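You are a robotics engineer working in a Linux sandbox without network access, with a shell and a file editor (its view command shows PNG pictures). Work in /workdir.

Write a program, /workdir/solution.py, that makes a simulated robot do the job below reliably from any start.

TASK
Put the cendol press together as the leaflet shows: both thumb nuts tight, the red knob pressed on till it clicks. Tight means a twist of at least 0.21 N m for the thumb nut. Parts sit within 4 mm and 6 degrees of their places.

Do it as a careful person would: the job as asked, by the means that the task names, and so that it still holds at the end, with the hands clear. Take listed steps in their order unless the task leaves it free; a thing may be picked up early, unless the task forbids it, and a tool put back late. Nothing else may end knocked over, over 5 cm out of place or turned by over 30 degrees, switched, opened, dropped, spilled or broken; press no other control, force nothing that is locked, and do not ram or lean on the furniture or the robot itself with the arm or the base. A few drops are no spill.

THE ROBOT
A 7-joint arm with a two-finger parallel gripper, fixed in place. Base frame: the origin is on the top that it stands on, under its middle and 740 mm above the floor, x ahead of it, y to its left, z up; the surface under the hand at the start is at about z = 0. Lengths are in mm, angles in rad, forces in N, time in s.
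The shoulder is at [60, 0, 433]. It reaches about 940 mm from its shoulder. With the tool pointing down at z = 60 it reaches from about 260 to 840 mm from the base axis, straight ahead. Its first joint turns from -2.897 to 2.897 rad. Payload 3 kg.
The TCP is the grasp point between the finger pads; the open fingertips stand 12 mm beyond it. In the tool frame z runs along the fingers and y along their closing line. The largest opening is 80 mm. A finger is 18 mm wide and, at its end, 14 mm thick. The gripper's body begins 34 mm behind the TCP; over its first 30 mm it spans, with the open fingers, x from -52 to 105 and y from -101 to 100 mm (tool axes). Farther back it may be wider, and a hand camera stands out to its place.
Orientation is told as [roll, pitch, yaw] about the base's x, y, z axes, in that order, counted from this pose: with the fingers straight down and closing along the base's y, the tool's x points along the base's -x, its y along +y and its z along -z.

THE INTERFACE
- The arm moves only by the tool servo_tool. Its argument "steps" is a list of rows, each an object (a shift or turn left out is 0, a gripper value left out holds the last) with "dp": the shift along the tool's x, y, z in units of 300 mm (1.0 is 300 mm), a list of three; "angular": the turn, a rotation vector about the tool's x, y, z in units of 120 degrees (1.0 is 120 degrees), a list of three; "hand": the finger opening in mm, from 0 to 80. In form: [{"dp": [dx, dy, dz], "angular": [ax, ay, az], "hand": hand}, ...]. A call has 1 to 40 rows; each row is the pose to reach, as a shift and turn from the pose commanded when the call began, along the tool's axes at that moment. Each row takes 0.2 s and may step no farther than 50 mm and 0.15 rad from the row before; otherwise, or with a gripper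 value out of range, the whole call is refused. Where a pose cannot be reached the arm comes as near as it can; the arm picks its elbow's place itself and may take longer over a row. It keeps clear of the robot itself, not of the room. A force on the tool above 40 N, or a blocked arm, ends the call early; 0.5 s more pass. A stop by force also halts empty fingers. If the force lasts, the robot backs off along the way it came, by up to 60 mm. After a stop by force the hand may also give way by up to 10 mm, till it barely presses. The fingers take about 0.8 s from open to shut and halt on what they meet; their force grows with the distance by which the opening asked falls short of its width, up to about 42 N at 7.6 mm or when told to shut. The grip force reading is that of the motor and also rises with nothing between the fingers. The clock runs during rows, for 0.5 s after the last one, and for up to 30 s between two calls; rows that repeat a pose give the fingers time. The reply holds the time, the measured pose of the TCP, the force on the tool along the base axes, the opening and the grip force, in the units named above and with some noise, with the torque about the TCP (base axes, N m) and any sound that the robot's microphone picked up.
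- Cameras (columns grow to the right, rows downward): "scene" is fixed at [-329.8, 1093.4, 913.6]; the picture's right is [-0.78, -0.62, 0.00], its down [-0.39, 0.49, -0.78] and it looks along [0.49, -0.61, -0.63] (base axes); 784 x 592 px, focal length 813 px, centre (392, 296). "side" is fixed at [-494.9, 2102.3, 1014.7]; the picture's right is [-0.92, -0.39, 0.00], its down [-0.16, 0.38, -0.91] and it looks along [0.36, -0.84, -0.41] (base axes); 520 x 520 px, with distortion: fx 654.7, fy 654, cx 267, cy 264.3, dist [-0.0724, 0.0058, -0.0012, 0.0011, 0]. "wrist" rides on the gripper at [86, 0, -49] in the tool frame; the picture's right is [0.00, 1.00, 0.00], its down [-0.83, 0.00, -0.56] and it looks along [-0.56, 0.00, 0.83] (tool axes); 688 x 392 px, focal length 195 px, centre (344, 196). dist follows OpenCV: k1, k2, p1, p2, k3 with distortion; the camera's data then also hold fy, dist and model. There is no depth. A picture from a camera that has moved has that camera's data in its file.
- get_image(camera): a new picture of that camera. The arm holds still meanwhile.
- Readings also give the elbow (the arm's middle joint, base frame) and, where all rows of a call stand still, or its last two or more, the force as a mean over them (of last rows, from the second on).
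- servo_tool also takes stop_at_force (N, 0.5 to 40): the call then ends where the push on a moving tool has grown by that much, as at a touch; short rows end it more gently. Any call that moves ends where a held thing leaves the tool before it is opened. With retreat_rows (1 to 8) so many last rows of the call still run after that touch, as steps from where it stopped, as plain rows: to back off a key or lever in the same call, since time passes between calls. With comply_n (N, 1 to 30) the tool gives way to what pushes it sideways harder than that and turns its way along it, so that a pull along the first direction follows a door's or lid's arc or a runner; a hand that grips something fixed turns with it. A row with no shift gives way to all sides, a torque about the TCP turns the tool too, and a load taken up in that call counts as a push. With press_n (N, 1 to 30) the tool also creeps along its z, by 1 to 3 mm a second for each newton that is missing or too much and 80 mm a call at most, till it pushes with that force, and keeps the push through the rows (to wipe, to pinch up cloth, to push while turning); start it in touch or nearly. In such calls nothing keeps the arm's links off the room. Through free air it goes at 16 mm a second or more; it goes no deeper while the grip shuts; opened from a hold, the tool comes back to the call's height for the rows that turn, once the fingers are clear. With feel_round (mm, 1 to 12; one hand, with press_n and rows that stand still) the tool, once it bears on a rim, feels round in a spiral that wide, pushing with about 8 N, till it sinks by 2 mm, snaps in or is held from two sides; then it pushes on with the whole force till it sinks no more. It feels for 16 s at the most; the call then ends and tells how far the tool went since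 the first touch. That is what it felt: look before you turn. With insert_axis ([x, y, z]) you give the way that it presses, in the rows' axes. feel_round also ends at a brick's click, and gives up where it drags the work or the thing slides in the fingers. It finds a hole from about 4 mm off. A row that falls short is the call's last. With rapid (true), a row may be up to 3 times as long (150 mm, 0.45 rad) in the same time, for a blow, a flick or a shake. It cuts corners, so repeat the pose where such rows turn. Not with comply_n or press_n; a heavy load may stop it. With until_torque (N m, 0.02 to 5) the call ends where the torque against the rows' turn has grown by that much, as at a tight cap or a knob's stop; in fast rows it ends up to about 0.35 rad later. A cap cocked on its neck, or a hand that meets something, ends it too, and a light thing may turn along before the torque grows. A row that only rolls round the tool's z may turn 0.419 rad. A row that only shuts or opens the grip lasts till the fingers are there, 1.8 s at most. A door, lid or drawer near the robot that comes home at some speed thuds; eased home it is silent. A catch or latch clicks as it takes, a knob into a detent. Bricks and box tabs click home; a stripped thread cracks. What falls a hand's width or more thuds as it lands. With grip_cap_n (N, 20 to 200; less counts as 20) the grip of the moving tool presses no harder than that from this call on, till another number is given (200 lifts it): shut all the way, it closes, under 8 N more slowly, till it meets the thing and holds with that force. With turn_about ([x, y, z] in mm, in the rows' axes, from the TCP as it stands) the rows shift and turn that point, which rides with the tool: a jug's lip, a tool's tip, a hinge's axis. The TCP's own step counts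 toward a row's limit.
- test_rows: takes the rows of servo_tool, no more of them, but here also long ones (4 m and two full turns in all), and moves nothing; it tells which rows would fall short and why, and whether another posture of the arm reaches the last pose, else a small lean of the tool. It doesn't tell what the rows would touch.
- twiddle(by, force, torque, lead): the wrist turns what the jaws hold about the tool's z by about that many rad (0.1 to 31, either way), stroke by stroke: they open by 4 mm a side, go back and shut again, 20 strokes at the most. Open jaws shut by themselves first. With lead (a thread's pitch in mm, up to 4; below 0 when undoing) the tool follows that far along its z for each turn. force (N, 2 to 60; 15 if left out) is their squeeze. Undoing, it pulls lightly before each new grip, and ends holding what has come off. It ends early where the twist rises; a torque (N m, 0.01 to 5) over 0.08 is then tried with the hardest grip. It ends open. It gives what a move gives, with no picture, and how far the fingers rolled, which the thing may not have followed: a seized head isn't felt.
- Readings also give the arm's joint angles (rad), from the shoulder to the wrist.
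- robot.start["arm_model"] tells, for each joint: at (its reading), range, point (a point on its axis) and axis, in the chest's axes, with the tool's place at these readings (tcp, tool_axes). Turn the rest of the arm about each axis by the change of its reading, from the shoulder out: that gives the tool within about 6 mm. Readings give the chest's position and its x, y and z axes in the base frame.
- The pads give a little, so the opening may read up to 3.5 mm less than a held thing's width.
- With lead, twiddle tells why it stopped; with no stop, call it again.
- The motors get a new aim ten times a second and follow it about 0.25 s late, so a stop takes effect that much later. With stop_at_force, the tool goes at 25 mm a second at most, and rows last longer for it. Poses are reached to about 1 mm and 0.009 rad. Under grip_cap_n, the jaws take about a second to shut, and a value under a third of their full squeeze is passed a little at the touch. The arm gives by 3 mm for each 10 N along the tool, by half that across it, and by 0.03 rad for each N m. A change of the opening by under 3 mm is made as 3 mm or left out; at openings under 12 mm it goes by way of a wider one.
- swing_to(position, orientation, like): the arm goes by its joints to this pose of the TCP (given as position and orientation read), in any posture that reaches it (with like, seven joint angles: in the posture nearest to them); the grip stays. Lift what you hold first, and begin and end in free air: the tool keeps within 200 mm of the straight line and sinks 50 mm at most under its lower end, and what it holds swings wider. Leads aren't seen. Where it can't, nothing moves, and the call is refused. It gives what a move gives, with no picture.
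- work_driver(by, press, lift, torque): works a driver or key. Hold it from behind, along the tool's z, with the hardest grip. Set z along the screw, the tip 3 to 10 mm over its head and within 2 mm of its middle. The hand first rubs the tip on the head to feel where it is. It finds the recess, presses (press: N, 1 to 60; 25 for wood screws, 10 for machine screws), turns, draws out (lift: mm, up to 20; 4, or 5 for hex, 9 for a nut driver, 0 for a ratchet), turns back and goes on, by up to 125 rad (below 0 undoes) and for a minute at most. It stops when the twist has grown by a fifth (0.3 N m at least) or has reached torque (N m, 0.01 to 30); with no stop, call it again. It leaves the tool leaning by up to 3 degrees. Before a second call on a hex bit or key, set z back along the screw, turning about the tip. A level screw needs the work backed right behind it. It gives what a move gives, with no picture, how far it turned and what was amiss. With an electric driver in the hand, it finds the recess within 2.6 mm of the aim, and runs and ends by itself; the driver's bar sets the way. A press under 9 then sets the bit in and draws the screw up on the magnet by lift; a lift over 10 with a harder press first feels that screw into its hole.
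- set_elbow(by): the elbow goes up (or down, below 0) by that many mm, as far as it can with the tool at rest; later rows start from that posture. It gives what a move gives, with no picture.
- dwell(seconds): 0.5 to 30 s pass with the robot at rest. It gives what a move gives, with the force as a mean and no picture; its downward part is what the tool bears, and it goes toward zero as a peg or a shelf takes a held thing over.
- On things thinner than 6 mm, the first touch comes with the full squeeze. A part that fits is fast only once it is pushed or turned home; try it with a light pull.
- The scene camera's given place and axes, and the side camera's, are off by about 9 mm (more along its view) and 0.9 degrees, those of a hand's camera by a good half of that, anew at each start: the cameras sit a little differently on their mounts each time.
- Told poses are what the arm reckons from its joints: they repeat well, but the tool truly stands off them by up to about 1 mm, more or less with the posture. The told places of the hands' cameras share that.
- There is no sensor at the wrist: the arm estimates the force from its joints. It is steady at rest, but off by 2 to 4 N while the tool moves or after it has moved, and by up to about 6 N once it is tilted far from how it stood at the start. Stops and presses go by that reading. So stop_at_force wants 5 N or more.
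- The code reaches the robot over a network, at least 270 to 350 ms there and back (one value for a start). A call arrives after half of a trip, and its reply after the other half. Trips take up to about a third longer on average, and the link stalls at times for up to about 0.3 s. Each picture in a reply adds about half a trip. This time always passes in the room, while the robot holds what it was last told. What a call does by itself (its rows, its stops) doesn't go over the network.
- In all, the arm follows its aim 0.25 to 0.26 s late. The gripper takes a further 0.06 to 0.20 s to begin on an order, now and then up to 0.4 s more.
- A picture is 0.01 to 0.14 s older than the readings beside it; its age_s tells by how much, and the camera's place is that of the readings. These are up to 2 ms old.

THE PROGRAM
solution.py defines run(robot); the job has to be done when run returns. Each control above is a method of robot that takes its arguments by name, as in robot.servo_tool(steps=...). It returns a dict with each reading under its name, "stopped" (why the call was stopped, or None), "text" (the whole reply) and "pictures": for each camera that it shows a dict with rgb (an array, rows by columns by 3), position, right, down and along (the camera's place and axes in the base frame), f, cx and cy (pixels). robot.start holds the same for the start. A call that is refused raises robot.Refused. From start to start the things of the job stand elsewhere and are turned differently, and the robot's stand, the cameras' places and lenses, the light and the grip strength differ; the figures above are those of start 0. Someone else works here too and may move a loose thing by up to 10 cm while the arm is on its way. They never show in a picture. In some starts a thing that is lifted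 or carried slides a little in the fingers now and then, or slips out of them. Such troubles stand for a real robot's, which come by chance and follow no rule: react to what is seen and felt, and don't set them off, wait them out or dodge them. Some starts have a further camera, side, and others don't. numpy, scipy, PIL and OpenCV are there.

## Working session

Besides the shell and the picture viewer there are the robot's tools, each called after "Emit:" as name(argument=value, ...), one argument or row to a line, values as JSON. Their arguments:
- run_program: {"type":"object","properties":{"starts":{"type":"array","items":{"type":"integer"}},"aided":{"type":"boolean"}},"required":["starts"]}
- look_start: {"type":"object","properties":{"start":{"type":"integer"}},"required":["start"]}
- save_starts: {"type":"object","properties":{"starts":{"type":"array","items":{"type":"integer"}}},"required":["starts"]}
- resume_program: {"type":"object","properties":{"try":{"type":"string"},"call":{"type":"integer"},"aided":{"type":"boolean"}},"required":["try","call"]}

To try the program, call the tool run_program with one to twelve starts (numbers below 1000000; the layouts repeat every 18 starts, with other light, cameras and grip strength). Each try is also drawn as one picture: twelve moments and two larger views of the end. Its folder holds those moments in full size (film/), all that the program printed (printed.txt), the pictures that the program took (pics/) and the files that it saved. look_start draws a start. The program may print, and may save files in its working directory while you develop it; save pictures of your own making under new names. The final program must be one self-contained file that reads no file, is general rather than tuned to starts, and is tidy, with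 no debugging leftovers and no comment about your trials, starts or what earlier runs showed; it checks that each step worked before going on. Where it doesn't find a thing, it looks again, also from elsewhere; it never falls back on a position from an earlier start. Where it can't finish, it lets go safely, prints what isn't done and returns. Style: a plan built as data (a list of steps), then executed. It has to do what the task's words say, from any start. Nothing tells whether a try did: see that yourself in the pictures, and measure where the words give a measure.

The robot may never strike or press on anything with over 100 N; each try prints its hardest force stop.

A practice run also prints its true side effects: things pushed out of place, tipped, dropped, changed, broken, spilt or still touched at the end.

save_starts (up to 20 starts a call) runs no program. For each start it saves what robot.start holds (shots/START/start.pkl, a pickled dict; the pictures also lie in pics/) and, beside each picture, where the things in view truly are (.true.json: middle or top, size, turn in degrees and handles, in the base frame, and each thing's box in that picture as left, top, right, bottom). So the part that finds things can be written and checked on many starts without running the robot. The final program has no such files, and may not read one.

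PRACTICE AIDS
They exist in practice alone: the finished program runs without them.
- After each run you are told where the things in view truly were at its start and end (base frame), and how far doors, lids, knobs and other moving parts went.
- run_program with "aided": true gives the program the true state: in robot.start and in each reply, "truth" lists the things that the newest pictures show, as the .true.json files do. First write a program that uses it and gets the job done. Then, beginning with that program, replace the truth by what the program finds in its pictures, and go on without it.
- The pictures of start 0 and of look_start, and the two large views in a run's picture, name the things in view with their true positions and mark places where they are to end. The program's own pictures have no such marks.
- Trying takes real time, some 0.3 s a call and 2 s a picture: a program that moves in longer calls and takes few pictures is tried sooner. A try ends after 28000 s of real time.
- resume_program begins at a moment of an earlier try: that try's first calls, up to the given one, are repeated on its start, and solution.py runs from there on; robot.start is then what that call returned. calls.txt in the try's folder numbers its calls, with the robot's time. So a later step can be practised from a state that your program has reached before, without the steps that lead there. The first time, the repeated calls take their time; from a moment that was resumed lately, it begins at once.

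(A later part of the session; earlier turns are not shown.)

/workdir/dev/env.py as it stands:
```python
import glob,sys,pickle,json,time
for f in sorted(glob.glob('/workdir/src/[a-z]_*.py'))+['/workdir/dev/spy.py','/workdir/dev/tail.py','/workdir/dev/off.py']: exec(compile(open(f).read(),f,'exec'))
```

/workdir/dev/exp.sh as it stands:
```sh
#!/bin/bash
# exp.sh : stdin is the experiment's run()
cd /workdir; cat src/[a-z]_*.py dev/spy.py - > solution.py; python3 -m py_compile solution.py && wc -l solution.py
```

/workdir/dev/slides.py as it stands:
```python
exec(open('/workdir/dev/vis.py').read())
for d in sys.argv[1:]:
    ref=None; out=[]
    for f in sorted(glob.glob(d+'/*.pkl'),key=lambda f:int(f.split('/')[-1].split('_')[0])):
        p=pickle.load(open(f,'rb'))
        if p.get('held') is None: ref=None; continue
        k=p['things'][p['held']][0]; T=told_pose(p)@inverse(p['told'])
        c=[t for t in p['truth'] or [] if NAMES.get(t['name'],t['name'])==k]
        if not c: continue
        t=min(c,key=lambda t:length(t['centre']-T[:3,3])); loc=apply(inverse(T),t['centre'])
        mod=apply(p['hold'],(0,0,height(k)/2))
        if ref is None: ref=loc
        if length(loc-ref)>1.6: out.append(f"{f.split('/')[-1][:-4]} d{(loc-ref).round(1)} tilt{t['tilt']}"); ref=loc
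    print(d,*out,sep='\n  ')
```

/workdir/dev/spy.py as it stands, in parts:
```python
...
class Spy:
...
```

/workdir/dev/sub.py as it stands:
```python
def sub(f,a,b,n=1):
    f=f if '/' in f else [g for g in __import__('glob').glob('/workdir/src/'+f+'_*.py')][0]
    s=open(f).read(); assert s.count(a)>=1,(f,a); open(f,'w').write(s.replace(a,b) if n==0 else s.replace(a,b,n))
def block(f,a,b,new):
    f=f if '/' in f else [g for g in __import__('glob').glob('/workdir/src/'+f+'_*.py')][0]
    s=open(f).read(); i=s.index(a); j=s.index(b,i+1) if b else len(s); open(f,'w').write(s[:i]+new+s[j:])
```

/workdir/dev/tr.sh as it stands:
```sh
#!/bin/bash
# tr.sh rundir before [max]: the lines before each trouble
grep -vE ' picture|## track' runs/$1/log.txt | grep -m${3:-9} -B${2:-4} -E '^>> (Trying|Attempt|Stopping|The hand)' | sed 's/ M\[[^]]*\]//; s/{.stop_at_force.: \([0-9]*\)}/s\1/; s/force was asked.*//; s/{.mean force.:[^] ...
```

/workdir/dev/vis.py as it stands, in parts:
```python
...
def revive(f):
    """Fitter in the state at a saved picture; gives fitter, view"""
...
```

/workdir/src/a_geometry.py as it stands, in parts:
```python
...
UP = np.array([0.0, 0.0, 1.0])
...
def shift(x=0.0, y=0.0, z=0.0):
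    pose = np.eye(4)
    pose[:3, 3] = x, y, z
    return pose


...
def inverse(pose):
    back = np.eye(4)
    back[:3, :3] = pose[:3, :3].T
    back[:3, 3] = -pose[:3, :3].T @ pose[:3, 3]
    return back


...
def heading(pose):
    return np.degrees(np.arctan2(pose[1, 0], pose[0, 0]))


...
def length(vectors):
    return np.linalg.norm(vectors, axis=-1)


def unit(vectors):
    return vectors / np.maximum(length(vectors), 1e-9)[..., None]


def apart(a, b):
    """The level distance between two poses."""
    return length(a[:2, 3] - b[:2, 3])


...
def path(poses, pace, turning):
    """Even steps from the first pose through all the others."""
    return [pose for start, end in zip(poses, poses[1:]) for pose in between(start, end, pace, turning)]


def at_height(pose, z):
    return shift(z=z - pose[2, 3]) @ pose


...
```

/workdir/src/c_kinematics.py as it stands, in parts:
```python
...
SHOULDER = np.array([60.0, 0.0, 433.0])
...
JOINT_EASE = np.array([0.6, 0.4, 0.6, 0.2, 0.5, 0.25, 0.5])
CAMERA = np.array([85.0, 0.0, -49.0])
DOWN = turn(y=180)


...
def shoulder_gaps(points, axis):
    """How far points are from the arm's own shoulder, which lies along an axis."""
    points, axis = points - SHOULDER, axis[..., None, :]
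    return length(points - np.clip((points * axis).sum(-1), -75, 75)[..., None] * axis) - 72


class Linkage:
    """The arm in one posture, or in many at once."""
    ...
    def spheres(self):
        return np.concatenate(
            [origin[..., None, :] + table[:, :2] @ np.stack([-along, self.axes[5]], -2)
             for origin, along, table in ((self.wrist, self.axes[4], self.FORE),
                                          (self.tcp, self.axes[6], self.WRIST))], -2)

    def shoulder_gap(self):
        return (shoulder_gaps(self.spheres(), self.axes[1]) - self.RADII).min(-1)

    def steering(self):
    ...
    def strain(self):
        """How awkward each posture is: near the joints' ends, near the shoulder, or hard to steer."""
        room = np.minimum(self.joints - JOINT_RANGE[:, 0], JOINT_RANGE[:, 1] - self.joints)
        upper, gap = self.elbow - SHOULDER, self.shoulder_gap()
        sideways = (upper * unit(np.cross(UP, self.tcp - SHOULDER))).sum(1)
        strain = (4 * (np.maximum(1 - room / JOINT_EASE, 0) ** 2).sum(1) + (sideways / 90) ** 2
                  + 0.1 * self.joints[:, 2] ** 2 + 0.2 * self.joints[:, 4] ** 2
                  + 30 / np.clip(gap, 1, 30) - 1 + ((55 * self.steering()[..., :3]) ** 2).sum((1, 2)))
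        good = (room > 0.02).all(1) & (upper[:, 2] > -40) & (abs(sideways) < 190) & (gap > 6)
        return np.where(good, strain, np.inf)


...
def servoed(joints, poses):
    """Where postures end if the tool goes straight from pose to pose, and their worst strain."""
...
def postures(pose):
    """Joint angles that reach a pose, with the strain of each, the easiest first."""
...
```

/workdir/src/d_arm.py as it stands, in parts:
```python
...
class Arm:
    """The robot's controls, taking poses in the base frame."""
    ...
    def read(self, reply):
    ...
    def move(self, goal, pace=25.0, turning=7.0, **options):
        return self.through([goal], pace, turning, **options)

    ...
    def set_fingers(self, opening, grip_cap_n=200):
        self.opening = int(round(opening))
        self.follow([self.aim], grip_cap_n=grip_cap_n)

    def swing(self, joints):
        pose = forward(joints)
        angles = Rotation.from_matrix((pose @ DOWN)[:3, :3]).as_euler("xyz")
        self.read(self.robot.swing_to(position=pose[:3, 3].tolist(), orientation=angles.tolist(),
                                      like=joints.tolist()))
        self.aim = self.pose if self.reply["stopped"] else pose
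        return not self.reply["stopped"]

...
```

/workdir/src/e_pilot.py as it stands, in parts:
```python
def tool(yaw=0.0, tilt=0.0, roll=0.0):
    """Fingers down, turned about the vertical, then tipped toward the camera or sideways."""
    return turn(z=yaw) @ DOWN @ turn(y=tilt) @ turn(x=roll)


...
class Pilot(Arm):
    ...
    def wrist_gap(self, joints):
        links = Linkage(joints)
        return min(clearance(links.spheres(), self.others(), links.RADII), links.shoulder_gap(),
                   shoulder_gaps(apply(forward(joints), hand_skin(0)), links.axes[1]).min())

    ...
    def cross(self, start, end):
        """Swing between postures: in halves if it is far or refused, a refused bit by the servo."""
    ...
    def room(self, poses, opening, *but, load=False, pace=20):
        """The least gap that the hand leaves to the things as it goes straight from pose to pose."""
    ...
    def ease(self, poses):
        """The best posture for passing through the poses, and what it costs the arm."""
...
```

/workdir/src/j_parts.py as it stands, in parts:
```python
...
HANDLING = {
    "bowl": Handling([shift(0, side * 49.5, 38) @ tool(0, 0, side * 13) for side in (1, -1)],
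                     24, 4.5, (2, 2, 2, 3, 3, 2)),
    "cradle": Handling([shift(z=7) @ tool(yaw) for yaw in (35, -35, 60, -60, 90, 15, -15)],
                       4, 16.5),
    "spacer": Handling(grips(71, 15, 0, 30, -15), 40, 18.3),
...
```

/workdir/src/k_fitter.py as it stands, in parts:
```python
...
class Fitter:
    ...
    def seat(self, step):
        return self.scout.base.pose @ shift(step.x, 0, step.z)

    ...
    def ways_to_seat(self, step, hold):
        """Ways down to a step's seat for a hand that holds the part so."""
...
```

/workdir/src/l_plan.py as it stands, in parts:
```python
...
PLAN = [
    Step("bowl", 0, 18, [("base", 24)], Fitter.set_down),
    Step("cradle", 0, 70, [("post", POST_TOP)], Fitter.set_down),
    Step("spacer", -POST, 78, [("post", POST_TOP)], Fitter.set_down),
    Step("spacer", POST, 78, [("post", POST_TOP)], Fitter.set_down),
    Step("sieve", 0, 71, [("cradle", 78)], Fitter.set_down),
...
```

```bash
cd /workdir && grep -n "above 40\|40 N\|hardest\|leant" runs/044_*/log.txt | cut -c1-330 | head; echo; W=240 dev/tr.sh 044_start5 8 1; echo; W=240 dev/tr.sh 044_start3 4 2; cat dev/plantest.py
```

```text
81 t146.8 servo11 s10 p[262.9,10.0,40.8] o[.002,-.002,2.623] F[-2.0,.1,2.4] w4.8/.0 q[-.61,.66,.28,2.72,-2.45,.27,-.54] 
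82 t148.7 servo5 s9 p[262.4,10.8,26.3] o[.003,-.002,2.623] F[-.9,-.1,2.1] w4.8/.1 q[-.62,.72,.28,2.69,-2.48,.3,-.53] 
pinpoint cradle 422 .73 [.01 .1 .61 . -.01 .05] err [.4 .5 .6 .2]
84 t150.4 servo1 p[264.2,10.6,26.3] o[.003,-.002,2.623] F[-.9,-.4,.3] w4.8/.0 q[-.62,.72,.28,2.69,-2.47,.3,-.53] 
85 t156.4 servo1 p[264.2,10.6,26.3] o[.003,-.002,2.623] F[-.9,-.7,.4] w17.0/.1 q[-.62,.72,.28,2.69,-2.47,.3,-.53] }
gauge cradle 114 .76 2.2 [-1.24 -.35 .01 .17 -.17 .04] err [-.5 .5 .6 .2]
87 t158.5 servo2 s22 p[264.4,10.5,40.6] o[.003,-.002,2.623] F[-.7,.0,-.8] w17.3/.0 q[-.61,.66,.28,2.72,-2.44,.27,-.55] 
gauge cradle 114 .76 .1 [-.08 .11 .07 -.06 -.1 .01] err [-.4 .3 .8 .1]
>> Attempt 1 at the cradle: the cradle could not be brought over its place.

254 t444.0 servo1 p[223.4,528.0,25.4] o[.0,.002,2.269] F[-.3,1.9,1.2] w57.4/43.6 q[1.23,.84,.03,2.05,-.1,.25,-.92] }
gauge sieve 81 .73 .3 [.27 -.18 -.18 -.23 .49 -.] err [-.5 -.4 .4]
256 t446.0 servo2 s22 p[222.9,528.1,41.1] o[-.002,.001,2.269] F[.3,-1.5,-1.8] w57.8/.1 q[1.24,.79,.02,2.08,-.07,.27,-.95] 
257 t446.7 servo7 s22 p[222.9,528.2,41.3] o[.0,.001,2.269] F[-.3,-.8,-2.5] w0.0/33.2 q[1.24,.79,.02,2.08,-.07,.27,-.95] stopped in row 1: the held thing left the tool; the commande 
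>> Attempt 1 at the sieve: the arm was stopped on its way.
--
gauge plunger 91 .84 .4 [.52 .43 .21 .05 -.28 .02] err [-.7 1.2 -.1]
359 t634.5 servo2 s22 p[315.9,492.3,146.7] o[-.003,.351,1.392] F[-.1,-.1,-1.9] w7.9/43.3 q[1.05,.63,.07,1.9,-.17,.95,-.16] 
360 t637.4 servo7 s22 p[315.2,492.2,197.0] o[-.003,.351,1.392] F[-.9,-.2,-2.2] w3.6/42.8 q[1.04,.53,.09,1.92,-.16,1.04,-.17] 
361 t639.9 servo5 s22 p[315.2,491.7,236.9] o[-.004,.349,1.393] F[-.8,-2.8,-1.8] w3.3/42.8 q[1.03,.46,.1,1.92,-.15,1.11,-.18] 
>> Attempt 1 at the plunger: the fingers do not hold the plunger.
exec(open('/workdir/dev/vis.py').read())
fitted=pickle.load(open('/workdir/dev/fitted.pkl','rb'))
for s in map(int,sys.argv[1:]):
    class R: start=pickle.load(open(f'/workdir/shots/{s}/start.pkl','rb'))
    F=Fitter(R); arm=F.arm; arm.things+=[Thing(k,p) for k,p in fitted[s]]; F.scout.base=one(arm.things,'base'); arm.things.append(Thing('fence',one(arm.things,'leaflet').pose@shift(y=97)))
    L=one(arm.things,'leaflet').pose; arm.things.append(Thing('fence',L@turn(z=-90)@shift(y=(inverse(L)@one(arm.things,'ribbed tray').pose)[0,3]+290)))
    out=[]; t0=time.time()
    def route(j):
        arm.joints=arm.aloft(arm.joints)
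        try:
            r=arm.clear_route(arm.aloft(j)); g=min(arm.gap(q) for a,b in zip(r,r[1:]) for q in np.linspace(a,b,20))
            if g<15: out.append(f'gap{g:.0f}')
        except Trouble: out.append('NOROUTE')
        arm.joints=j
    for st in PLAN:
        part=min((t for t in arm.things if t.kind==st.kind and t.seat is None),key=lambda t:apart(t.pose,F.seat(st)))
        w=F.way_to_grip(part,st)
        if not w and st.kind=='yoke':
            got=[]; F.approach=lambda p,w:got.append(w)
            try: F.draw_out(part); h=inverse(one(arm.things,'ribbed tray').pose)@got[0].poses[-1]; out.append(f'HOOK x{h[0,3]:.0f} r{arm.room(got[0].poses,got[0].opening):.1f}')
            except Trouble: out.append('NOHOOK')
            part.pose=one(arm.things,'ribbed tray').pose@shift(0,-9,19); w=F.way_to_grip(part,st)
        if w:
            hold=inverse(w.poses[-1])@part.pose; r=arm.room(w.poses,w.opening,part); e=servoed(w.joints[None],w.poses)[1][0]
            p=arm.choose(F.ways_to_seat(st,hold),part); r2=arm.room(p.poses,p.opening,part); route(w.joints); arm.width=HANDLING[st.kind].width; arm.held,arm.hold=part,hold; route(p.joints); arm.held=None; arm.joints=posture_near(shift(z=40)@p.poses[-1],p.joints) if p.poses[0][2,3]<p.poses[1][2,3]+40 else p.joints
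            out.append(f'{st.kind[:3]} {r:.0f}/{r2:.0f}'+''.join(f' {n}{e:.0f}'+'F'*int(abs(x.joints[4])>1.3) for n,x in(('e',w),('s',p)) for e in servoed(x.joints[None],x.poses)[1] if e>2.5))
        else: out.append(st.kind+' NONE')
        part.seat=shift(st.x,0,st.z); part.pose=F.seat(st)
    print(s,'|'.join(out),f'{time.time()-t0:.0f}s',flush=True)
```

```bash
cd /workdir && dev/exp.sh <<'EOF'
def run(robot):
    spy=Spy(robot); arm=Arm(spy); arm.opening=0
    import builtins
    q0=arm.joints.copy()
    def t(q):
        try:
            arm.swing(np.array(q)); return f'ok{abs(arm.joints-q).max():.2f}'
        except robot.Refused as e: return 'REF'
    def walk(g):
        a=arm.joints.copy(); n=int(abs(g-a).max()/0.3)+1
        for i in range(1,n+1):
            r=t(a+(g-a)*i/n)
            if r=='REF': return r+f'@{i}/{n}'
        return r
    for held in (1,0):
        for sgn in (1,-1):
          for yaw in (40,130):
            out=[]
            for r,z in ((330,262),(316,262),(305,262),(294,250),(294,215),(285,215)):
                pose=shift(60+r*np.cos(.7),r*np.sin(.7),z)@tool(yaw)
                J,S=postures(pose); k=[i for i in range(len(J)) if 0<=sgn*J[i,4]<1.6]
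                if not k: out.append('none'); continue
                g=J[k[0]]; out.append(f'{r},{z} q{g[1:6].round(2)} g{Linkage(g).shoulder_gap():.0f} {walk(g)}')
            builtins.print(held,sgn,yaw,'\n  '.join(out)); walk(q0)
        if held:
            arm.move(at_height(arm.aim,200)); arm.set_fingers(80); arm.move(at_height(arm.aim,300))
EOF
```

```text
1834 solution.py
```

Emit:
resume_program(
  try="042_start11",
  call=229,
)

```text
start 11: the program ran to its end; ended at 561 s after 113 calls; force stops 0; side effects: none; picture: runs/045_start11/film.png
truly, at the start (base frame, mm): press base middle [293.0, 179.0, 89.0], turned -169.0 degrees; enamel bowl middle [334.0, 360.0, 24.0], turned 0.0 degrees; spacer middle [320.0, -177.0, 41.0], turned 143.0 degrees; spacer middle [319.0, -130.0, 41.0], turned 66.0 degrees; cradle plate middle [263.0, -90.0, 23.0], turned -90.0 degrees; yoke bar middle [190.0, -90.0, 25.0], turned -90.0 degrees; sieve cup middle [217.0, 530.0, 15.0], turned -90.0 degrees; barrel middle [377.0, 530.0, 34.0], turned -90.0 degrees; plunger middle [290.0, 488.0, 78.0], turned 168.0 degrees; barrel lid middle [218.0, 448.0, 12.0], turned -90.0 degrees; thumb nut middle [360.0, -62.0, 12.0], turned -90.0 degrees; thumb nut middle [360.0, -118.0, 12.0], turned -90.0 degrees; palm knob middle [218.0, 366.0, 20.0], turned -90.0 degrees; cendol press leaflet middle [553.0, 200.0, 133.0], turned -88.0 degrees; draining tray middle [293.0, 448.0, 7.0], turned -90.0 degrees
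truly, at the end (base frame, mm): press base middle [293.0, 179.0, 89.0], turned -169.0 degrees; enamel bowl middle [293.0, 180.0, 38.0], turned -61.0 degrees; spacer middle [368.0, 193.0, 115.0], turned 177.0 degrees; spacer middle [218.0, 164.0, 115.0], turned 166.0 degrees; cradle plate middle [294.0, 179.0, 74.0], turned 11.0 degrees; yoke bar middle [190.0, -90.0, 25.0], turned -90.0 degrees; sieve cup middle [224.0, 396.0, 15.0], turned 115.0 degrees; barrel middle [377.0, 530.0, 34.0], turned -90.0 degrees; plunger middle [290.0, 488.0, 78.0], turned 168.0 degrees; barrel lid middle [198.0, 492.0, 12.0], turned -44.0 degrees; thumb nut middle [360.0, -62.0, 12.0], turned -90.0 degrees; thumb nut middle [360.0, -118.0, 12.0], turned -90.0 degrees; palm knob middle [251.0, 349.0, 20.0], turned -85.0 degrees; draining tray middle [293.0, 448.0, 7.0], turned -90.0 degrees; green napkin middle [288.0, 690.0, 15.0], its own corners [[259.0, 669.0, 1.0], [233.0, 700.0, 30.0], [226.0, 751.0, 3.0], [384.0, 616.0, 1.0]], 29% lying open; cendol press leaflet middle [553.0, 200.0, 133.0], turned -88.0 degrees
1 1 40 330,262 q[-0.33  0.02  2.94  0.01  0.53] g111 ok0.01
  316,262 q[-0.37  0.02  2.98  0.01  0.54] g98 ok0.02
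  305,262 q[-0.49  0.69  2.99  0.54  0.62] g61 ok0.00
  294,250 q[-0.65  1.07  2.99  0.91  0.73] g39 REF@2/2
  294,215 q[-0.45  1.21  2.99  0.95  0.53] g34 ok0.05
  285,215 q[-0.63  1.34  2.99  1.15  0.68] g29 REF@1/1
1 1 130 330,262 q[-0.33  0.04  2.94  0.03  0.53] g110 ok0.01
  316,262 q[-0.37  0.04  2.98  0.03  0.54] g97 ok0.01
  305,262 q[-0.5   0.7   2.99  0.56  0.62] g60 ok0.03
  294,250 q[-0.66  1.08  2.99  0.93  0.74] g39 REF@2/2
  294,215 q[-0.44  1.19  2.99  0.93  0.51] g34 ok0.06
  285,215 q[-0.61  1.33  2.99  1.13  0.66] g29 REF@1/1
1 -1 40 330,262 q[-0.33 -0.03  2.94 -0.02  0.53] g112 ok0.02
  316,262 q[-0.37 -0.03  2.98 -0.02  0.54] g99 ok0.02
  305,262 q[-0.49 -0.7   2.99 -0.55  0.62] g58 ok0.05
  none
  none
  none
1 -1 130 330,262 q[-0.33 -0.01  2.94 -0.01  0.53] g111 ok0.01
  316,262 q[-0.37 -0.01  2.98 -0.01  0.53] g98 ok0.01
  305,262 q[-0.5  -0.72  2.99 -0.57  0.62] g55 ok0.03
  none
  none
  none
0 1 40 330,262 q[-0.33  0.02  2.94  0.01  0.53] g111 ok0.02
  316,262 q[-0.37  0.02  2.98  0.01  0.54] g98 ok0.02
  305,262 q[-0.49  0.69  2.99  0.54  0.62] g61 ok0.01
  294,250 q[-0.65  1.07  2.99  0.91  0.73] g39 REF@2/2
  294,215 q[-0.45  1.21  2.99  0.95  0.53] g34 ok0.04
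  285,215 q[-0.63  1.34  2.99  1.15  0.68] g29 REF@1/1
0 1 130 330,262 q[-0.33  0.04  2.94  0.03  0.53] g110 ok0.00
  316,262 q[-0.37  0.04  2.98  0.03  0.54] g97 ok0.01
  305,262 q[-0.5   0.7   2.99  0.56  0.62] g60 ok0.03
  294,250 q[-0.66  1.08  2.99  0.93  0.74] g39 REF@2/2
  294,215 q[-0.44  1.19  2.99  0.93  0.51] g34 ok0.06
  285,215 q[-0.61  1.33  2.99  1.13  0.66] g29 REF@1/1
0 -1 40 330,262 q[-0.33 -0.03  2.94 -0.02  0.53] g112 ok0.02
  316,262 q[-0.37 -0.03  2.98 -0.02  0.54] g99 ok0.02
  305,262 q[-0.49 -0.7   2.99 -0.55  0.62] g58 ok0.05
  none
  none
  none
0 -1 130 330,262 q[-0.33 -0.01  2.94 -0.01  0.53] g111 ok0.00
  316,262 q[-0.37 -0.01  2.98 -0.01  0.53] g98 ok0.01
  305,262 q[-0.5  -0.72  2.99 -0.57  0.62] g55 ok0.04
  none
  none
  none
```

```bash
cd /workdir && cat > dev/swings.py <<'EOF'
import re,glob
exec(''.join(open(f).read() for f in sorted(glob.glob('/workdir/src/[a-c]_*.py'))))
np.set_printoptions(precision=2,suppress=True,linewidth=200)
def side(q):
    L=Linkage(q); u=L.elbow-SHOULDER; w=L.wrist-SHOULDER
    n=unit(np.cross(UP,w)); e=u-unit(w)*(u@unit(w))
    return np.r_[u@unit(np.cross(UP,L.tcp-SHOULDER)), np.degrees(np.arcsin(e@n/length(e))), L.elbow]
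ok=[];ref=[]
for f in glob.glob('runs/0[34]*/log.txt'):
    last=None
    for l in open(f):
        m=re.search(r' q(\[[^]]*\])',l)
        if l.startswith('REFUSED swing') and '[' in l and last is not None:
            q=np.array(re.search(r'\[([^]]*)\]',l)[1].split(),float)
            if len(q)==7: ref.append((f[5:-8],q,last))
        elif m and not l.startswith('>>'):
            last=np.array(eval(m[1]))
            if ' swing' in l: ok.append((f[5:-8],last))
S=np.array([side(q) for _,q in ok])
for i in np.argsort(-abs(S[:,0]))[:14]: print(ok[i][0],ok[i][1],S[i].round())
print('min elbow x'); 
for i in np.argsort(S[:,2])[:8]: print(ok[i][0],ok[i][1],S[i].round())
seen=set()
for n,q,l in ref:
    k=tuple((q[:6]*3).round())
    if k not in seen: seen.add(k); print('REF',n,q,side(q).round(),abs(q-l).max().round(2))
EOF
python3 dev/swings.py
```

```text
041_start8 [-0.65 -0.83  0.96  2.96  0.91  1.24 -2.19] [203.  39. -59. 176. 681.]
044_start6 [-1.02 -1.    0.64  2.83  0.56  1.25 -0.18] [183.  40. -18. 222. 659.]
044_start2 [ 0.43 -1.15 -0.56  2.92 -0.52  1.34 -1.51] [-182.  -43. -158. -148.  626.]
041_start9 [ 1.91  0.63 -2.06  2.92  0.53  1.21  0.17] [167.  32.  77. 170. 711.]
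044_start6 [ 1.75  0.63 -2.12  2.69  0.68  0.94 -1.41] [165.  32. 102. 161. 714.]
044_start2 [-1.34 -0.63  1.09  2.97  0.91  0.71 -0.3 ] [164.  32.  96. 168. 711.]
041_start8 [ 1.2  -0.53 -1.33  2.89 -0.53  1.17 -3.22] [-163.  -29.   83. -162.  716.]
041_start8 [ 1.2  -0.53 -1.32  2.89 -0.53  1.17 -3.22] [-162.  -29.   83. -161.  716.]
041_start8 [ 1.2  -0.52 -1.32  2.89 -0.53  1.16 -3.22] [-160.  -29.   84. -159.  717.]
041_start0 [ 1.12 -0.52 -1.25  2.92 -0.54  1.12 -2.14] [-156.  -28.   72. -155.  720.]
041_start16 [-1.01 -0.52  1.24  2.92  0.53  1.11  0.15] [155.  28.  55. 155. 721.]
041_start11 [ 2.65  0.55 -2.01  2.56  0.51  1.13 -1.  ] [154.  30. -24. 130. 721.]
041_start8 [ 1.18 -0.5  -1.29  2.89 -0.5   1.15 -2.2 ] [-153.  -27.   83. -152.  721.]
041_start16 [-1.01 -0.51  1.24  2.92  0.53  1.12  0.15] [152.  28.  56. 152. 722.]
min elbow x
044_start2 [ 0.43 -1.15 -0.56  2.92 -0.52  1.34 -1.51] [-182.  -43. -158. -148.  626.]
044_start3 [ 0.03 -0.72  0.74  2.83  0.64  0.97 -0.8 ] [ 148.   29. -104.   51.  711.]
042_start0 [ 0.7  -0.9   0.08  2.9   0.07  1.14 -3.22] [  22.    5.  -94. -121.  694.]
032_start3 [ 0.49 -0.83 -0.16  2.86 -0.14  1.1   1.52] [-42.  -9. -91. -95. 706.]
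041_start11 [-0.34 -0.75 -0.06  2.78 -0.04  1.53 -2.99] [-16.  -3. -88.  47. 720.]
044_start4 [ 0.12 -0.69 -0.01  2.94 -0.01  1.37 -3.51] [ -3.  -0. -76. -17. 729.]
044_start11 [-0.06 -0.58  1.    2.9   0.86  0.74 -0.01] [148.  28. -71.  77. 722.]
045_start11 [ 0.01 -0.58  0.9   2.99  0.74  0.68 -0.49] [133.  26. -71.  63. 725.]
REF 044_start9 [-1.29  0.32  1.76  2.74  2.51 -0.55 -2.07] [-84. -18. 161. -59. 738.] 1.27
REF 044_start9 [-0.13 -0.74  0.86  2.61  0.6   1.15  1.48] [ 176.   36. -104.   84.  703.] 1.11
REF 044_start3 [-0.11 -0.87  0.82  2.92  0.71  1.02 -0.77] [ 180.   38. -137.   82.  680.] 1.33
REF 044_start3 [-0.19 -0.28  0.92  2.72  1.64  0.26 -1.76] [ 75.  13.  34.  72. 751.] 1.09
REF 044_start3 [-0.15 -0.57  0.87  2.82  1.17  0.64 -1.26] [134.  25. -55.  81. 728.] 0.59
REF 044_start3 [-0.13 -0.72  0.84  2.87  0.94  0.83 -1.02] [161.  32. -98.  83. 707.] 0.36
REF 044_start3 [-0.12 -0.79  0.83  2.9   0.83  0.92 -0.9 ] [ 171.   34. -117.   83.  695.] 0.25
REF 044_start3 [-0.27  0.31  1.03  2.53  2.56 -0.51 -2.74] [-59. -15. 211.  32. 721.] 0.99
REF 045_start11 [-0.29 -0.63  1.34  2.99  1.15  0.68 -0.75] [187.  35. -81. 126. 699.] 0.24
REF 044_start11 [-0.19 -0.7   1.12  2.99  0.98  0.77 -0.53] [181.  36. -99. 106. 698.] 0.73
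REF 044_start11 [ 1.53  0.31 -1.03  2.54 -2.56 -0.52  0.3 ] [ 58.  15. 136. 134. 721.] 1.27
REF 044_start11 [ 1.39  0.3  -0.79  2.52 -1.91 -0.28  0.62] [ 28.  12. 144. 136. 718.] 0.62
REF 044_start11 [ 2.    0.26 -1.96  2.79 -2.64 -0.51 -0.61] [ 66.  14. 108.  78. 746.] 1.31
REF 044_start6 [-1.28  0.31  1.1   2.56  2.54 -0.5  -2.16] [ -63.  -16.  168. -105.  723.] 1.02
REF 044_start6 [ 1.34 -0.29 -1.52  2.82  2.41 -0.44 -2.52] [ -70.  -17.  120. -103.  737.] 1.21
REF 044_start5 [ 1.95  0.23 -1.37  2.61 -2.68 -0.54  1.69] [ 55.  13. 103. 112. 737.] 1.36
REF 044_start2 [ 0.95  0.28 -1.31  2.7  -2.49 -0.46  0.38] [ 62.  16. 188.  41. 731.] 0.99
REF 037_start6 [ 0.28 -0.57 -0.58  2.9   2.67 -0.51  0.06] [-107.  -18.  -36.  -75.  736.] 1.23
REF 037_start6 [-0.22 -0.73 -0.17  2.87  1.44  0.5  -0.07] [-26.  -8. -90.  19. 723.] 1.28
REF 037_start6 [-0.68 -0.89  0.24  2.84  0.16  1.48 -0.13] [ 71.  15. -79. 138. 694.] 1.29
REF 037_start6 [-0.14  0.07 -0.56  2.79  1.51 -0.3  -1.49] [ 51.   2. 145. -56. 743.] 1.2
REF 037_start6 [ 0.99 -0.3  -1.2   2.8   2.54 -0.52 -2.69] [-76. -16.  89. -96. 744.] 1.5
REF 043_start11 [ 1.45  0.26 -0.9   2.55 -2.25 -0.39  0.52] [ 28.  12. 140. 122. 725.] 2.71
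REF 043_start11 [ 1.05  0.09 -0.25  2.58 -1.04  0.07 -0.04] [ -6.   1. 131.  84. 741.] 1.5
REF 043_start11 [ 0.53 -0.14  0.57  2.6   0.46  0.64 -0.74] [ 23.   4.  59.  51. 756.] 3.0
REF 037_start5 [ 1.1  -0.26 -0.88  2.82  2.73 -0.52 -2.02] [-58. -11. 103. -56. 752.] 0.7
REF 030_start3 [ 1.05  0.26 -1.72  2.72 -2.59 -0.53 -1.44] [ 66.  15. 165.  20. 742.] 0.67
REF 030_start3 [ 1.35  0.26 -1.72  2.72 -2.59 -0.53 -1.44] [ 66.  15. 155.  50. 742.] 0.67
REF 030_start3 [ 1.55  0.26 -1.72  2.72 -2.59 -0.53 -1.44] [ 66.  15. 143.  68. 742.] 0.67
REF 030_start3 [ 1.85  0.26 -1.72  2.72 -2.59 -0.53 -1.44] [ 66.  15. 119.  89. 742.] 0.67
REF 037_start4 [ 1.84  0.31 -1.62  2.84 -1.36  0.09 -0.4 ] [ 97.  18. 115. 111. 735.] 1.11
REF 041_start12 [-0.51 -0.89  0.89  2.98  0.89  1.22  0.52] [204.  40. -94. 160. 672.] 0.74
REF 041_start0 [-0.69 -1.18  1.11  2.95  1.09  1.57 -2.23] [ 284.   61. -108.  234.  587.] 1.23
```

View /workdir/start0/pics/000_side.png

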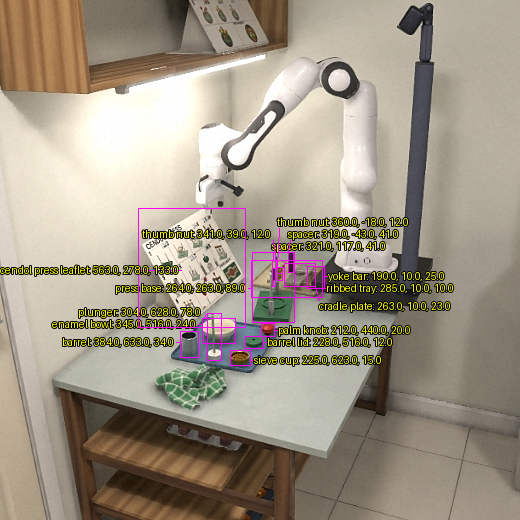

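```bash
cd /workdir && python3 - <<'EOF'
import sys; sys.path.insert(0,'dev')
from sub import *
sub('c','''CAMERA = np.array([85.0, 0.0, -49.0])
''','''CAMERA = np.array([85.0, 0.0, -49.0])
MAST = np.array([-190.0, 170.0])    # on the robot's stand, behind the shoulder
''')
sub('c','''    def shoulder_gap(self):
        return (shoulder_gaps(self.spheres(), self.axes[1]) - self.RADII).min(-1)
''','''    def own_gap(self):
        """The room between the wrist and the shoulder, or the elbow and the mast if that is less."""
        return np.minimum((shoulder_gaps(self.spheres(), self.axes[1]) - self.RADII).min(-1),
                          length(self.elbow[..., :2] - MAST) - 130)
''')
sub('c','self.shoulder_gap()','self.own_gap()')
sub('c','near the shoulder, or hard','near the robot, or hard')
sub('e','links.shoulder_gap()','links.own_gap()')
EOF
cat dev/vis.py | head -40; cat dev/n.sh; dev/n.sh 044_start11 557 620 track | cut -c1-150 | grep -v "servo\|swing" | head -50
```

```text
exec(open('/workdir/dev/env.py').read())
from PIL import Image,ImageDraw
class FakeArm:
    held=None; hold=None; width=80
    others=Pilot.others
def loadpic(f):
    p=pickle.load(open(f,'rb'))
    if p['rgb'].ndim<3: p['rgb']=cv2.imdecode(p['rgb'],1)
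    return p
def rundir(s): return sorted(glob.glob(f'/workdir/runs/02[123]_start{s}'))[-1]
def reading_pose(r):
    class R: start=r
    return Arm(R).pose
def alltruth(pics):
    th={}
    for p in pics:
        for t in p['truth']: th[(t['name'],round(t['centre'][0]/25+.3),round(t['centre'][1]/25+.3)) if t['name'] in('spacer','thumb nut') else t['name']]=t
    out=[]
    for t in true_things(th.values()):
        if not any(o.kind==t.kind and apart(o.pose,t.pose)<5 for o in out): out.append(t)
    return out
def overlay(view,items,scale=3,crop=None,miss=True):
    """items: (Outline,pose)"""
    im=Image.fromarray(np.clip(view.rgb*1.25,0,255).astype('u1')).resize((688*scale,392*scale),Image.BICUBIC); d=ImageDraw.Draw(im); P=[]
    for o,pose in items:
        if not len(o.points): continue
        px,n=o.project(pose); P.append(px)
        for p in (px+.5)*scale: d.rectangle([p[0]-1,p[1]-1,p[0]+1,p[1]+1],fill=(255,0,255))
    if crop and P:
        P=np.vstack(P); c=(P.min(0)+P.max(0))/2; im=im.crop(tuple(int(v*scale) for v in (c[0]-crop[0]/2,c[1]-crop[1]/2,c[0]+crop[0]/2,c[1]+crop[1]/2)))
    return im
def sheet(ims,cols,out='/workdir/v/a.png'):
    w=max(i.width for i in ims);h=max(i.height for i in ims)
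    W=Image.new('RGB',(w*cols,h*((len(ims)+cols-1)//cols)))
    for i,im in enumerate(ims): W.paste(im,((i%cols)*w,(i//cols)*h))
    W.save(out)
def setup(s,d=None):
    fs=sorted(glob.glob((d or rundir(s))+'/*.pkl')); fs=[f for f in fs if 'scene' not in f]
    pics=[loadpic(f) for f in fs]
    class R: start=pickle.load(open(f'/workdir/shots/{s}/start.pkl','rb'))
#!/bin/bash
# n.sh rundir from to [exclude]
sed -n "/${2:-.}/,/${3:-NEVER}/p" runs/$1/log.txt | grep -E '^(##|>>|REFUSED)' | grep -vE "${4:-track}" | sed 's/^## //; s/  */ /g; s/\[ /[/g; s/ \]/]/g; s/\b0\././g'
seek bowl .8789118325032225 [334.04 359.6 3.87]
seek sieve .6301536704123852 [217.76 529.5 4.42]
seek knob .7941193199530221 [218.21 365.67 3.98]
seek lid .6048440104942229 [217.78 448.34 3.94]
seek plunger .7662887546085737 [290.61 487.92 3.94]
seek barrel .5400198914266998 [377.17 529.65 3.55]
seek yoke .6600422587403016 [190.09 -89.78 18.98]
seek cradle .8994353191769051 [263.02 -89.78 19.54]
seek spacer .7549440733928832 [319.7 -176.6 3.58]
seek spacer .7379817731238256 [318.64 -129.67 3.64]
seek nut .7081044986162556 [359.93 -117.63 3.55]
seek nut .7317590566227337 [360.25 -61.69 3.86]
STEP bowl 0 cpu 11
pinpoint bowl 186 .95 [-.56 .08 -.09 . -. -.] err [-.6 -.6 -.1]
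pinpoint bowl 266 .86 [.12 -.06 -.27 . -.01 .] err [-.5 -.7 -.3]
gauge bowl 65 .59 1.3 [.37 .53 .04 .62 -.3 .07] err [.3 .2 .1]
gauge bowl 66 .48 .3 [-. -.05 -.14 -.07 -.25 .03] err [.3 .4 .6]
gauge bowl 132 .79 .3 [-.01 -.35 .24 .08 -.36 -.05] err [.3 -.3 -.5]
pinpoint base 590 .71 [-.31 .23 .1 -.01 -. -.08] err [-.1 -.3 -.8 -.4]
pinpoint base 591 .71 [-.03 .06 -.58 -.01 -. -.03] err [-.1 -.2 -.6 -.4]
gauge bowl 66 .65 .3 [-.01 -.22 .18 .08 -.24 -.01] err [.2 -.3 -.6]
pinpoint base 717 .67 [.07 .15 -.43 -.01 -. .03] err [-. -.1 -.4 -.4]
gauge bowl 66 .66 .4 [-.02 -.41 .25 .02 -.47 -.11] err [.6 -1.2 -.6]
gate bowl base (0, 0, 0) -5.4 [-1.1 1.4 -1.]
down bowl -.0 [-1. 2.4 3.7]
pinpoint base 458 .67 [-.08 .17 -.74 . . .01] err [-.2 -.1 -.7 -.4]
inspect bowl 186 .96 [.23 -.1 -.11] .9 err [.1 -.2 -.1]
>> The bowl is in place.
STEP cradle 0 cpu 14
pinpoint cradle 278 .88 [.23 .43 .43 -. . -.02] err [.4 -. .4 .]
pinpoint cradle 374 .71 [.04 . .54 -. . .02] err [.4 -.1 .5 .1]
gauge cradle 91 .68 2.0 [-.65 -.28 .06 -.24 -.23 -.13] err [-.6 -.3 .5 .2]
gauge cradle 89 .74 .4 [.04 -.02 -.03 .31 -.17 .12] err [-1.9 .5 32.5 -.2]
gauge cradle 178 .64 .5 [.03 .08 .31 .22 .23 -.04] err [-.8 -.4 .9 -.4]
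pinpoint base 117 .79 [-.27 -.15 -.1 -. -. -.04] err [-.4 -.3 -.1 -.4]
pinpoint post 50 .72 [.17 -.01 -.13 . . -.] err [-.3 .3 -.1]
pinpoint post 19 .91 [.15 .09 -. -. . -.] err [-.2 -.8 -.]
gauge cradle 92 .66 .1 [-.01 . .05 -.05 -.04 -.02] err [-.5 -.3 .6 -.3]
pinpoint post 50 .72 [.17 -.01 -.13 . . -.] err [-.3 .3 -.1]
pinpoint post 19 .91 [.15 .09 -. -. . -.] err [-.2 -.8 -.]
gauge cradle 92 .72 .2 [.02 -.02 .15 -.33 -.11 -.02] err [-.7 -.3 .7 -.3]
gate cradle post (0, 0, 0) -5.7 [-1.6 2.5 -2.]
down cradle 3.9 [-4.2 -1.1 6.3]
MOVED cradle [293. 179. 176.] [293. 180. 74.] tilt 0
pinpoint base 256 .76 [.24 -.18 -.02 -. . .11] err [-.1 -.4 -. -.3]
inspect cradle 243 .79 [.63 1.09 1.25] .0 err [.3 -.3 1.3 -.5]
>> The cradle is in place.
STEP spacer -76.0 cpu 18
pinpoint spacer 104 .8 [.29 -.13 -.31 -. -. -.] err [-.1 .1 -.3]
pinpoint spacer 167 .8 [-.07 -.2 -.36 -. -. .] err [-.2 -.1 -.4]
```

```bash
cd /workdir && dev/n.sh 044_start11 '^557 ' '^620 ' 'track|pinpoint (base|post)' | cut -c1-120 | head -40; sed -n '/^585 /,/^600 /p' runs/044_start11/log.txt | grep servo | cut -c1-150; sed -n 40,80p dev/vis.py; cat dev/show.py; ls runs/044_start11 | grep -E '^(5[6-9]|6)' | tr '\n' ' '
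```

```text
>> Attempt 1 at the nut: the arm was stopped on its way.
MOVED nut [360. -118. 12.] [348. -92. 19.] tilt 145
seek nut .6034395791538826 [348.07 -93.42 3.73]
pinpoint nut 120 .52 [.01 .06 .04 -. -. -.] err [-.7 .5 3.]
pinpoint nut 180 .4 [.08 .05 -.36 -. -. -.] err [-.6 .6 2.6]
gauge nut 47 .35 6.5 [-5.72 2.09 .01 .04 .01 -.] err [4. -3.3 2.6]
gauge nut 48 .38 .2 [.02 .16 .04 .08 -.53 -.06] err [1.6 -2.8 .3]
REFUSED swing_to it found no way there; nothing moved [2. .26 -1.96 2.79 -2.64 -.51 -.61] [273. 48. 240.]
gauge nut 92 .38 4.9 [.7 -.59 -1.38 .03 -13.05 .27] err [-9.1 -2.8 6.1]
gauge nut 42 .36 .2 [.01 .08 .06 .05 -.78 -.03] err [-6.6 -2.5 1.3]
gauge nut 42 .35 .5 [-.03 .02 .44 .11 -1.72 -.] err [-7. -2.6 1.1]
gate nut post (0, 0, 0) 2.1 [-1.2 .2 -1.1]
gauge nut 40 .39 .1 [.02 -.05 .02 .1 -.29 .05] err [-6.9 -2.6 1.]
gauge nut 40 .4 .1 [. -.02 .1 .08 -.19 .03] err [-7.1 -3.1 1.7]
gate nut post (0, 0, 0) -.2 [-1.7 1.9 .3]
gauge nut 40 .37 .1 [. .01 .05 .04 -.41 .] err [-6.2 -3.4 1.1]
gauge nut 40 .38 .2 [. -.13 .09 .01 -.4 .05] err [-6.2 -2.9 1.]
gate nut post [.87 .5 .] -6.0 [-1. .5 .8]
590 t1080.2 servo3  p[224.1,167.3,209.7] o[-0.002,0.001,-2.958] F[-2.3,-0.1,0.5] M[-0.01,-0.2,0.16] w29.2/32.5 q[2.1,0.3,-1.52,2.78,-2.41,-0.46,-0.28]
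592 t1082.3 servo4  p[181.3,206.2,219.5] o[-0.002,0.001,-2.958] F[-0.7,1.1,-2.2] M[-0.12,-0.11,0.0] w29.2/33.1 q[2.43,0.36,-1.62,2.77,-2.35,-0.52,-0.0
594 t1084.7 servo4  p[223.4,167.9,209.9] o[-0.002,0.001,-2.958] F[-3.2,1.4,-1.5] M[-0.16,-0.15,-0.01] w29.2/33.3 q[2.11,0.3,-1.53,2.78,-2.41,-0.46,-0.
595 t1086.1 servo3 {'stop_at_force': 13} p[223.6,167.1,198.2] o[0.004,0.222,-2.945] F[-2.1,-0.3,0.4] M[0.14,-0.13,0.14] w29.2/33.2 q[2.6,0.24,-1.92,2.
597 t1087.7 servo1 {'stop_at_force': 13} p[223.6,167.1,198.3] o[0.002,0.22,-2.945] F[-2.0,-0.3,0.3] M[0.14,-0.13,0.13] w29.2/33.3 q[2.6,0.24,-1.92,2.8
598 t1089.7 servo10 {'stop_at_force': 13} p[223.5,166.9,196.3] o[0.002,0.22,-2.945] F[-1.2,0.2,-1.1] M[0.05,-0.13,0.13] w29.2/33.0 q[2.58,0.23,-1.9,2.
600 t1091.2 servo1  p[223.7,166.9,198.2] o[0.002,0.22,-2.945] F[-1.4,0.7,-2.1] M[-0.01,-0.13,0.09] w29.2/32.6 q[2.6,0.24,-1.92,2.89,-2.45,-0.18,-0.18]
    class R: start=pickle.load(open(f'/workdir/shots/{s}/start.pkl','rb'))
    arm=Pilot(R); eyes=Eyes(arm); views=[]
    for p,f in zip(pics,fs):
        arm.width=p['reading']['width']; v=View(p,eyes); v.tag=f.split('/')[-1][:-4]; v.pic=p; views.append(v)
    return arm,eyes,views,alltruth(pics)
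def six(p): return np.r_[p[:3,3],np.degrees(rotation_vector(p))]

def revive(f):
    """Fitter in the state at a saved picture; gives fitter, view"""
    f=sorted(glob.glob(f))[-1]; p=loadpic(f)
    class R: start=dict(p['reading'],pictures={'wrist':p})
    F=Fitter(R); a=F.arm; s=F.scout; s.told_mount=p['told']; s.mount=p['mount']; s.grey=p['grey']
    a.things=[Thing(*t) for t in p['things']]; a.hold=p['hold']; a.held=None if p['held'] is None else a.things[p['held']]
    if len(a.things)>2: s.base=one(a.things,'base')
    v=View(p,s); v.pic=p; v.tag=f.split('/')[-1][:-4]
    return F,v
# show.py scale w h pattern... : held thing (model hold) + others overlay crops
exec(open('/workdir/dev/vis.py').read())
sc,w,h=map(int,sys.argv[1:4]); ims=[]
for f in sys.argv[4:]:
    raw=f.endswith('!'); f=f.rstrip('!')
    F,v=revive('/workdir/runs/'+f.replace('/','*/',1)+'_*'); a=F.arm
    items=[]
    if a.held:
        r=v.riding(); items.append((Outline(a.held.kind,a.pose@a.hold,r,[]),a.pose@a.hold))
    if not raw and not a.held:
        items+=[(Outline(t.kind,t.pose,v,a.others(t)),t.pose) for t in a.others() if t.kind in EDGES]
    im=overlay(v,[] if raw else items,sc)
    ims.append(im.crop(((344-w//2)*sc,(392-h)*sc,(344+w//2)*sc,392*sc)))
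sheet(ims,max(1,1500//(w*sc)))
563_nut_tour.pkl 566_nut_tour.pkl 569_nut_tour.pkl 573_nut_approach.pkl 575_nut_approach.pkl 578_nut_approach.pkl 580_nut_grip.pkl 584_nut_fit.pkl 591_nut_side_views.pkl 593_nut_side_views.pkl 596_nut_thread.pkl 599_nut_thread.pkl 601_nut_thread.pkl 608_nut_thread.pkl 610_nut_thread.pkl 618_nut_thread.pkl 625_nut_tour.pkl 627_nut_tour.pkl 630_nut_tour.pkl 632_nut_tour.pkl 634_nut_tour.pkl 637_nut_tour.pkl 639_nut_tour.pkl 641_nut_tour.pkl 643_nut_tour.pkl 645_nut_tour.pkl 647_nut_tour.pkl 649_nut_tour.pkl 652_nut_tour.pkl 655_nut_tour.pkl 657_nut_tour.pkl 659_nut_tour.pkl 662_nut_tour.pkl 664_nut_tour.pkl 666_nut_tour.pkl 668_nut_tour.pkl 670_nut_tour.pkl 672_nut_tour.pkl 674_nut_tour.pkl 677_nut_tour.pkl 680_nut_tour.pkl 682_nut_tour.pkl 684_nut_tour.pkl 687_nut_tour.pkl 689_nut_tour.pkl 691_nut_tour.pkl 693_nut_tour.pkl 695_nut_tour.pkl 697_nut_tour.pkl 
```

```bash
cd /workdir && python3 dev/slides.py runs/04[124]* 2>&1 | cut -c1-170 | tail -22; cat > /tmp/t.py <<'EOF'
exec(open('/workdir/dev/vis.py').read())
def why(f,idx):
    F,v=revive(f); arm=F.arm; st=PLAN[idx]
    part=arm.held or min((t for t in arm.things if t.kind==st.kind and t.seat is None),key=lambda t:apart(t.pose,F.seat(st)))
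    for g in ([inverse(arm.hold)] if arm.held else HANDLING[st.kind].grips):
        rows=[]
        for w in F.ways_to_seat(st,inverse(g)):
            r=arm.room(w.poses,w.opening,part); r2=arm.room(w.poses[-1:],w.shut,part)
            if r>-3:
                S=postures(w.poses[0])[0]; e,c=servoed(S[:240:3],w.poses) if len(S) else (0,np.array([np.inf]))
                rows.append(f'y{heading(w.poses[0]@DOWN):.0f} r{r:.1f} n{len(S)} c{c.min():.1f} e{arm.ease(w.poses)[1]:.1f}')
        print(rows)
why('/workdir/runs/044_start4/*sieve_tour.pkl',4)
why('/workdir/runs/044_start5/08*cradle_fit.pkl',1) if glob.glob('/workdir/runs/044_start5/08*cradle_fit.pkl') else why('/workdir/runs/044_start5/09*cradle_fit.pkl',1)
EOF
python3 /tmp/t.py
```

```text
  296_plunger_side_views d[1.6 0.  0.8] tilt0
  417_yoke_side_views d[ 0.3 -1.6  0.1] tilt0
  419_yoke_side_views d[-1.3  0.6  2.4] tilt3
runs/044_start1
runs/044_start11
  215_sieve_set_aside d[-0.  -0.9  3.5] tilt1
  339_sieve_thread d[-0.8 -0.5  1.3] tilt0
  591_nut_side_views d[ 1.8 -0.6 -0.5] tilt143
runs/044_start2
runs/044_start3
  362_plunger_fit d[-10.3  -0.4  28.2] tilt0
  503_yoke_fit d[ 0.1 -0.3  2.1] tilt8
  583_nut_side_views d[0.2 0.4 2.7] tilt0
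runs/044_start4
  137_spacer_fit d[-1.2 -0.3  2.5] tilt0
runs/044_start5
runs/044_start6
  356_lid_thread d[ 1.9 -0.2  2.6] tilt2
runs/044_start9
  097_cradle_thread d[-1.5  1.4 -0.1] tilt0
  286_plunger_side_views d[1.5 0.6 1.2] tilt1
  413_yoke_thread d[ 0.1 -1.4  0.7] tilt0
['y95 r1.1 n123 c1.0 e1.3', 'y105 r2.6 n121 c1.0 e1.3', 'y115 r2.5 n111 c1.0 e1.3', 'y125 r2.5 n116 c1.0 e1.3', 'y135 r2.5 n114 c1.0 e1.3', 'y145 r2.5 n125 c1.0 e1.3', 'y-155 r2.5 n126 c1.0 e1.5', 'y-145 r2.5 n125 c1.0 e1.6', 'y-135 r2.5 n123 c1.0 e1.6', 'y-125 r2.5 n109 c1.0 e1.7', 'y-115 r2.6 n105 c2.6 e3.2', 'y-105 r1.1 n95 c3.7 e4.4', 'y-85 r1.1 n93 c5.2 e5.9', 'y-75 r2.6 n83 c5.4 e5.9', 'y-65 r2.5 n82 c5.2 e5.7', 'y-55 r2.5 n77 c3.1 e3.7', 'y-45 r2.5 n93 c1.6 e2.2', 'y-35 r2.5 n105 c1.0 e1.6', 'y25 r2.5 n127 c1.0 e1.3', 'y35 r2.5 n125 c1.0 e1.3', 'y45 r2.5 n125 c1.0 e1.3', 'y55 r2.5 n130 c1.0 e1.3', 'y65 r2.6 n112 c1.0 e1.3', 'y75 r1.1 n113 c1.0 e1.3']
['y105 r-2.0 n90 c0.6 e1.3', 'y115 r-1.7 n86 c0.7 e1.2', 'y125 r-2.7 n80 c0.5 e0.8', 'y-135 r-2.7 n219 c5.7 e6.4', 'y-125 r-1.7 n170 c4.8 e5.6', 'y-115 r-2.0 n172 c3.8 e4.8', 'y-75 r-2.0 n169 c1.8 e2.7', 'y-65 r-1.7 n178 c1.5 e2.2', 'y-55 r-2.7 n161 c1.2 e1.7', 'y45 r-2.7 n89 c0.1 e0.4', 'y55 r-1.7 n91 c0.1 e0.6', 'y65 r-2.0 n91 c0.1 e0.9']
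['y95 r-0.5 n186 c2.0 e3.0', 'y105 r2.4 n149 c1.6 e2.5', 'y115 r-1.7 n157 c1.4 e2.0', 'y125 r-2.7 n141 c1.0 e1.4', 'y-135 r-2.7 n89 c0.2 e0.9', 'y-125 r-1.7 n85 c0.2 e1.1', 'y-115 r2.4 n75 c0.3 e1.4', 'y-105 r-0.5 n65 c0.7 e2.1', 'y-85 r-0.5 n50 c3.2 e4.5', 'y-75 r2.4 n43 c3.3 e4.4', 'y-65 r-1.7 n42 c3.9 e4.8', 'y-55 r-2.7 n44 c5.0 e5.7', 'y45 r-2.7 n192 c5.9 e6.6', 'y55 r-1.7 n168 c4.7 e5.6', 'y65 r2.4 n158 c5.8 e6.9', 'y75 r-0.5 n236 c2.8 e4.0']
['y-27 r1.0 n162 c2.5 e3.1', 'y153 r1.0 n156 c2.2 e2.8']
```

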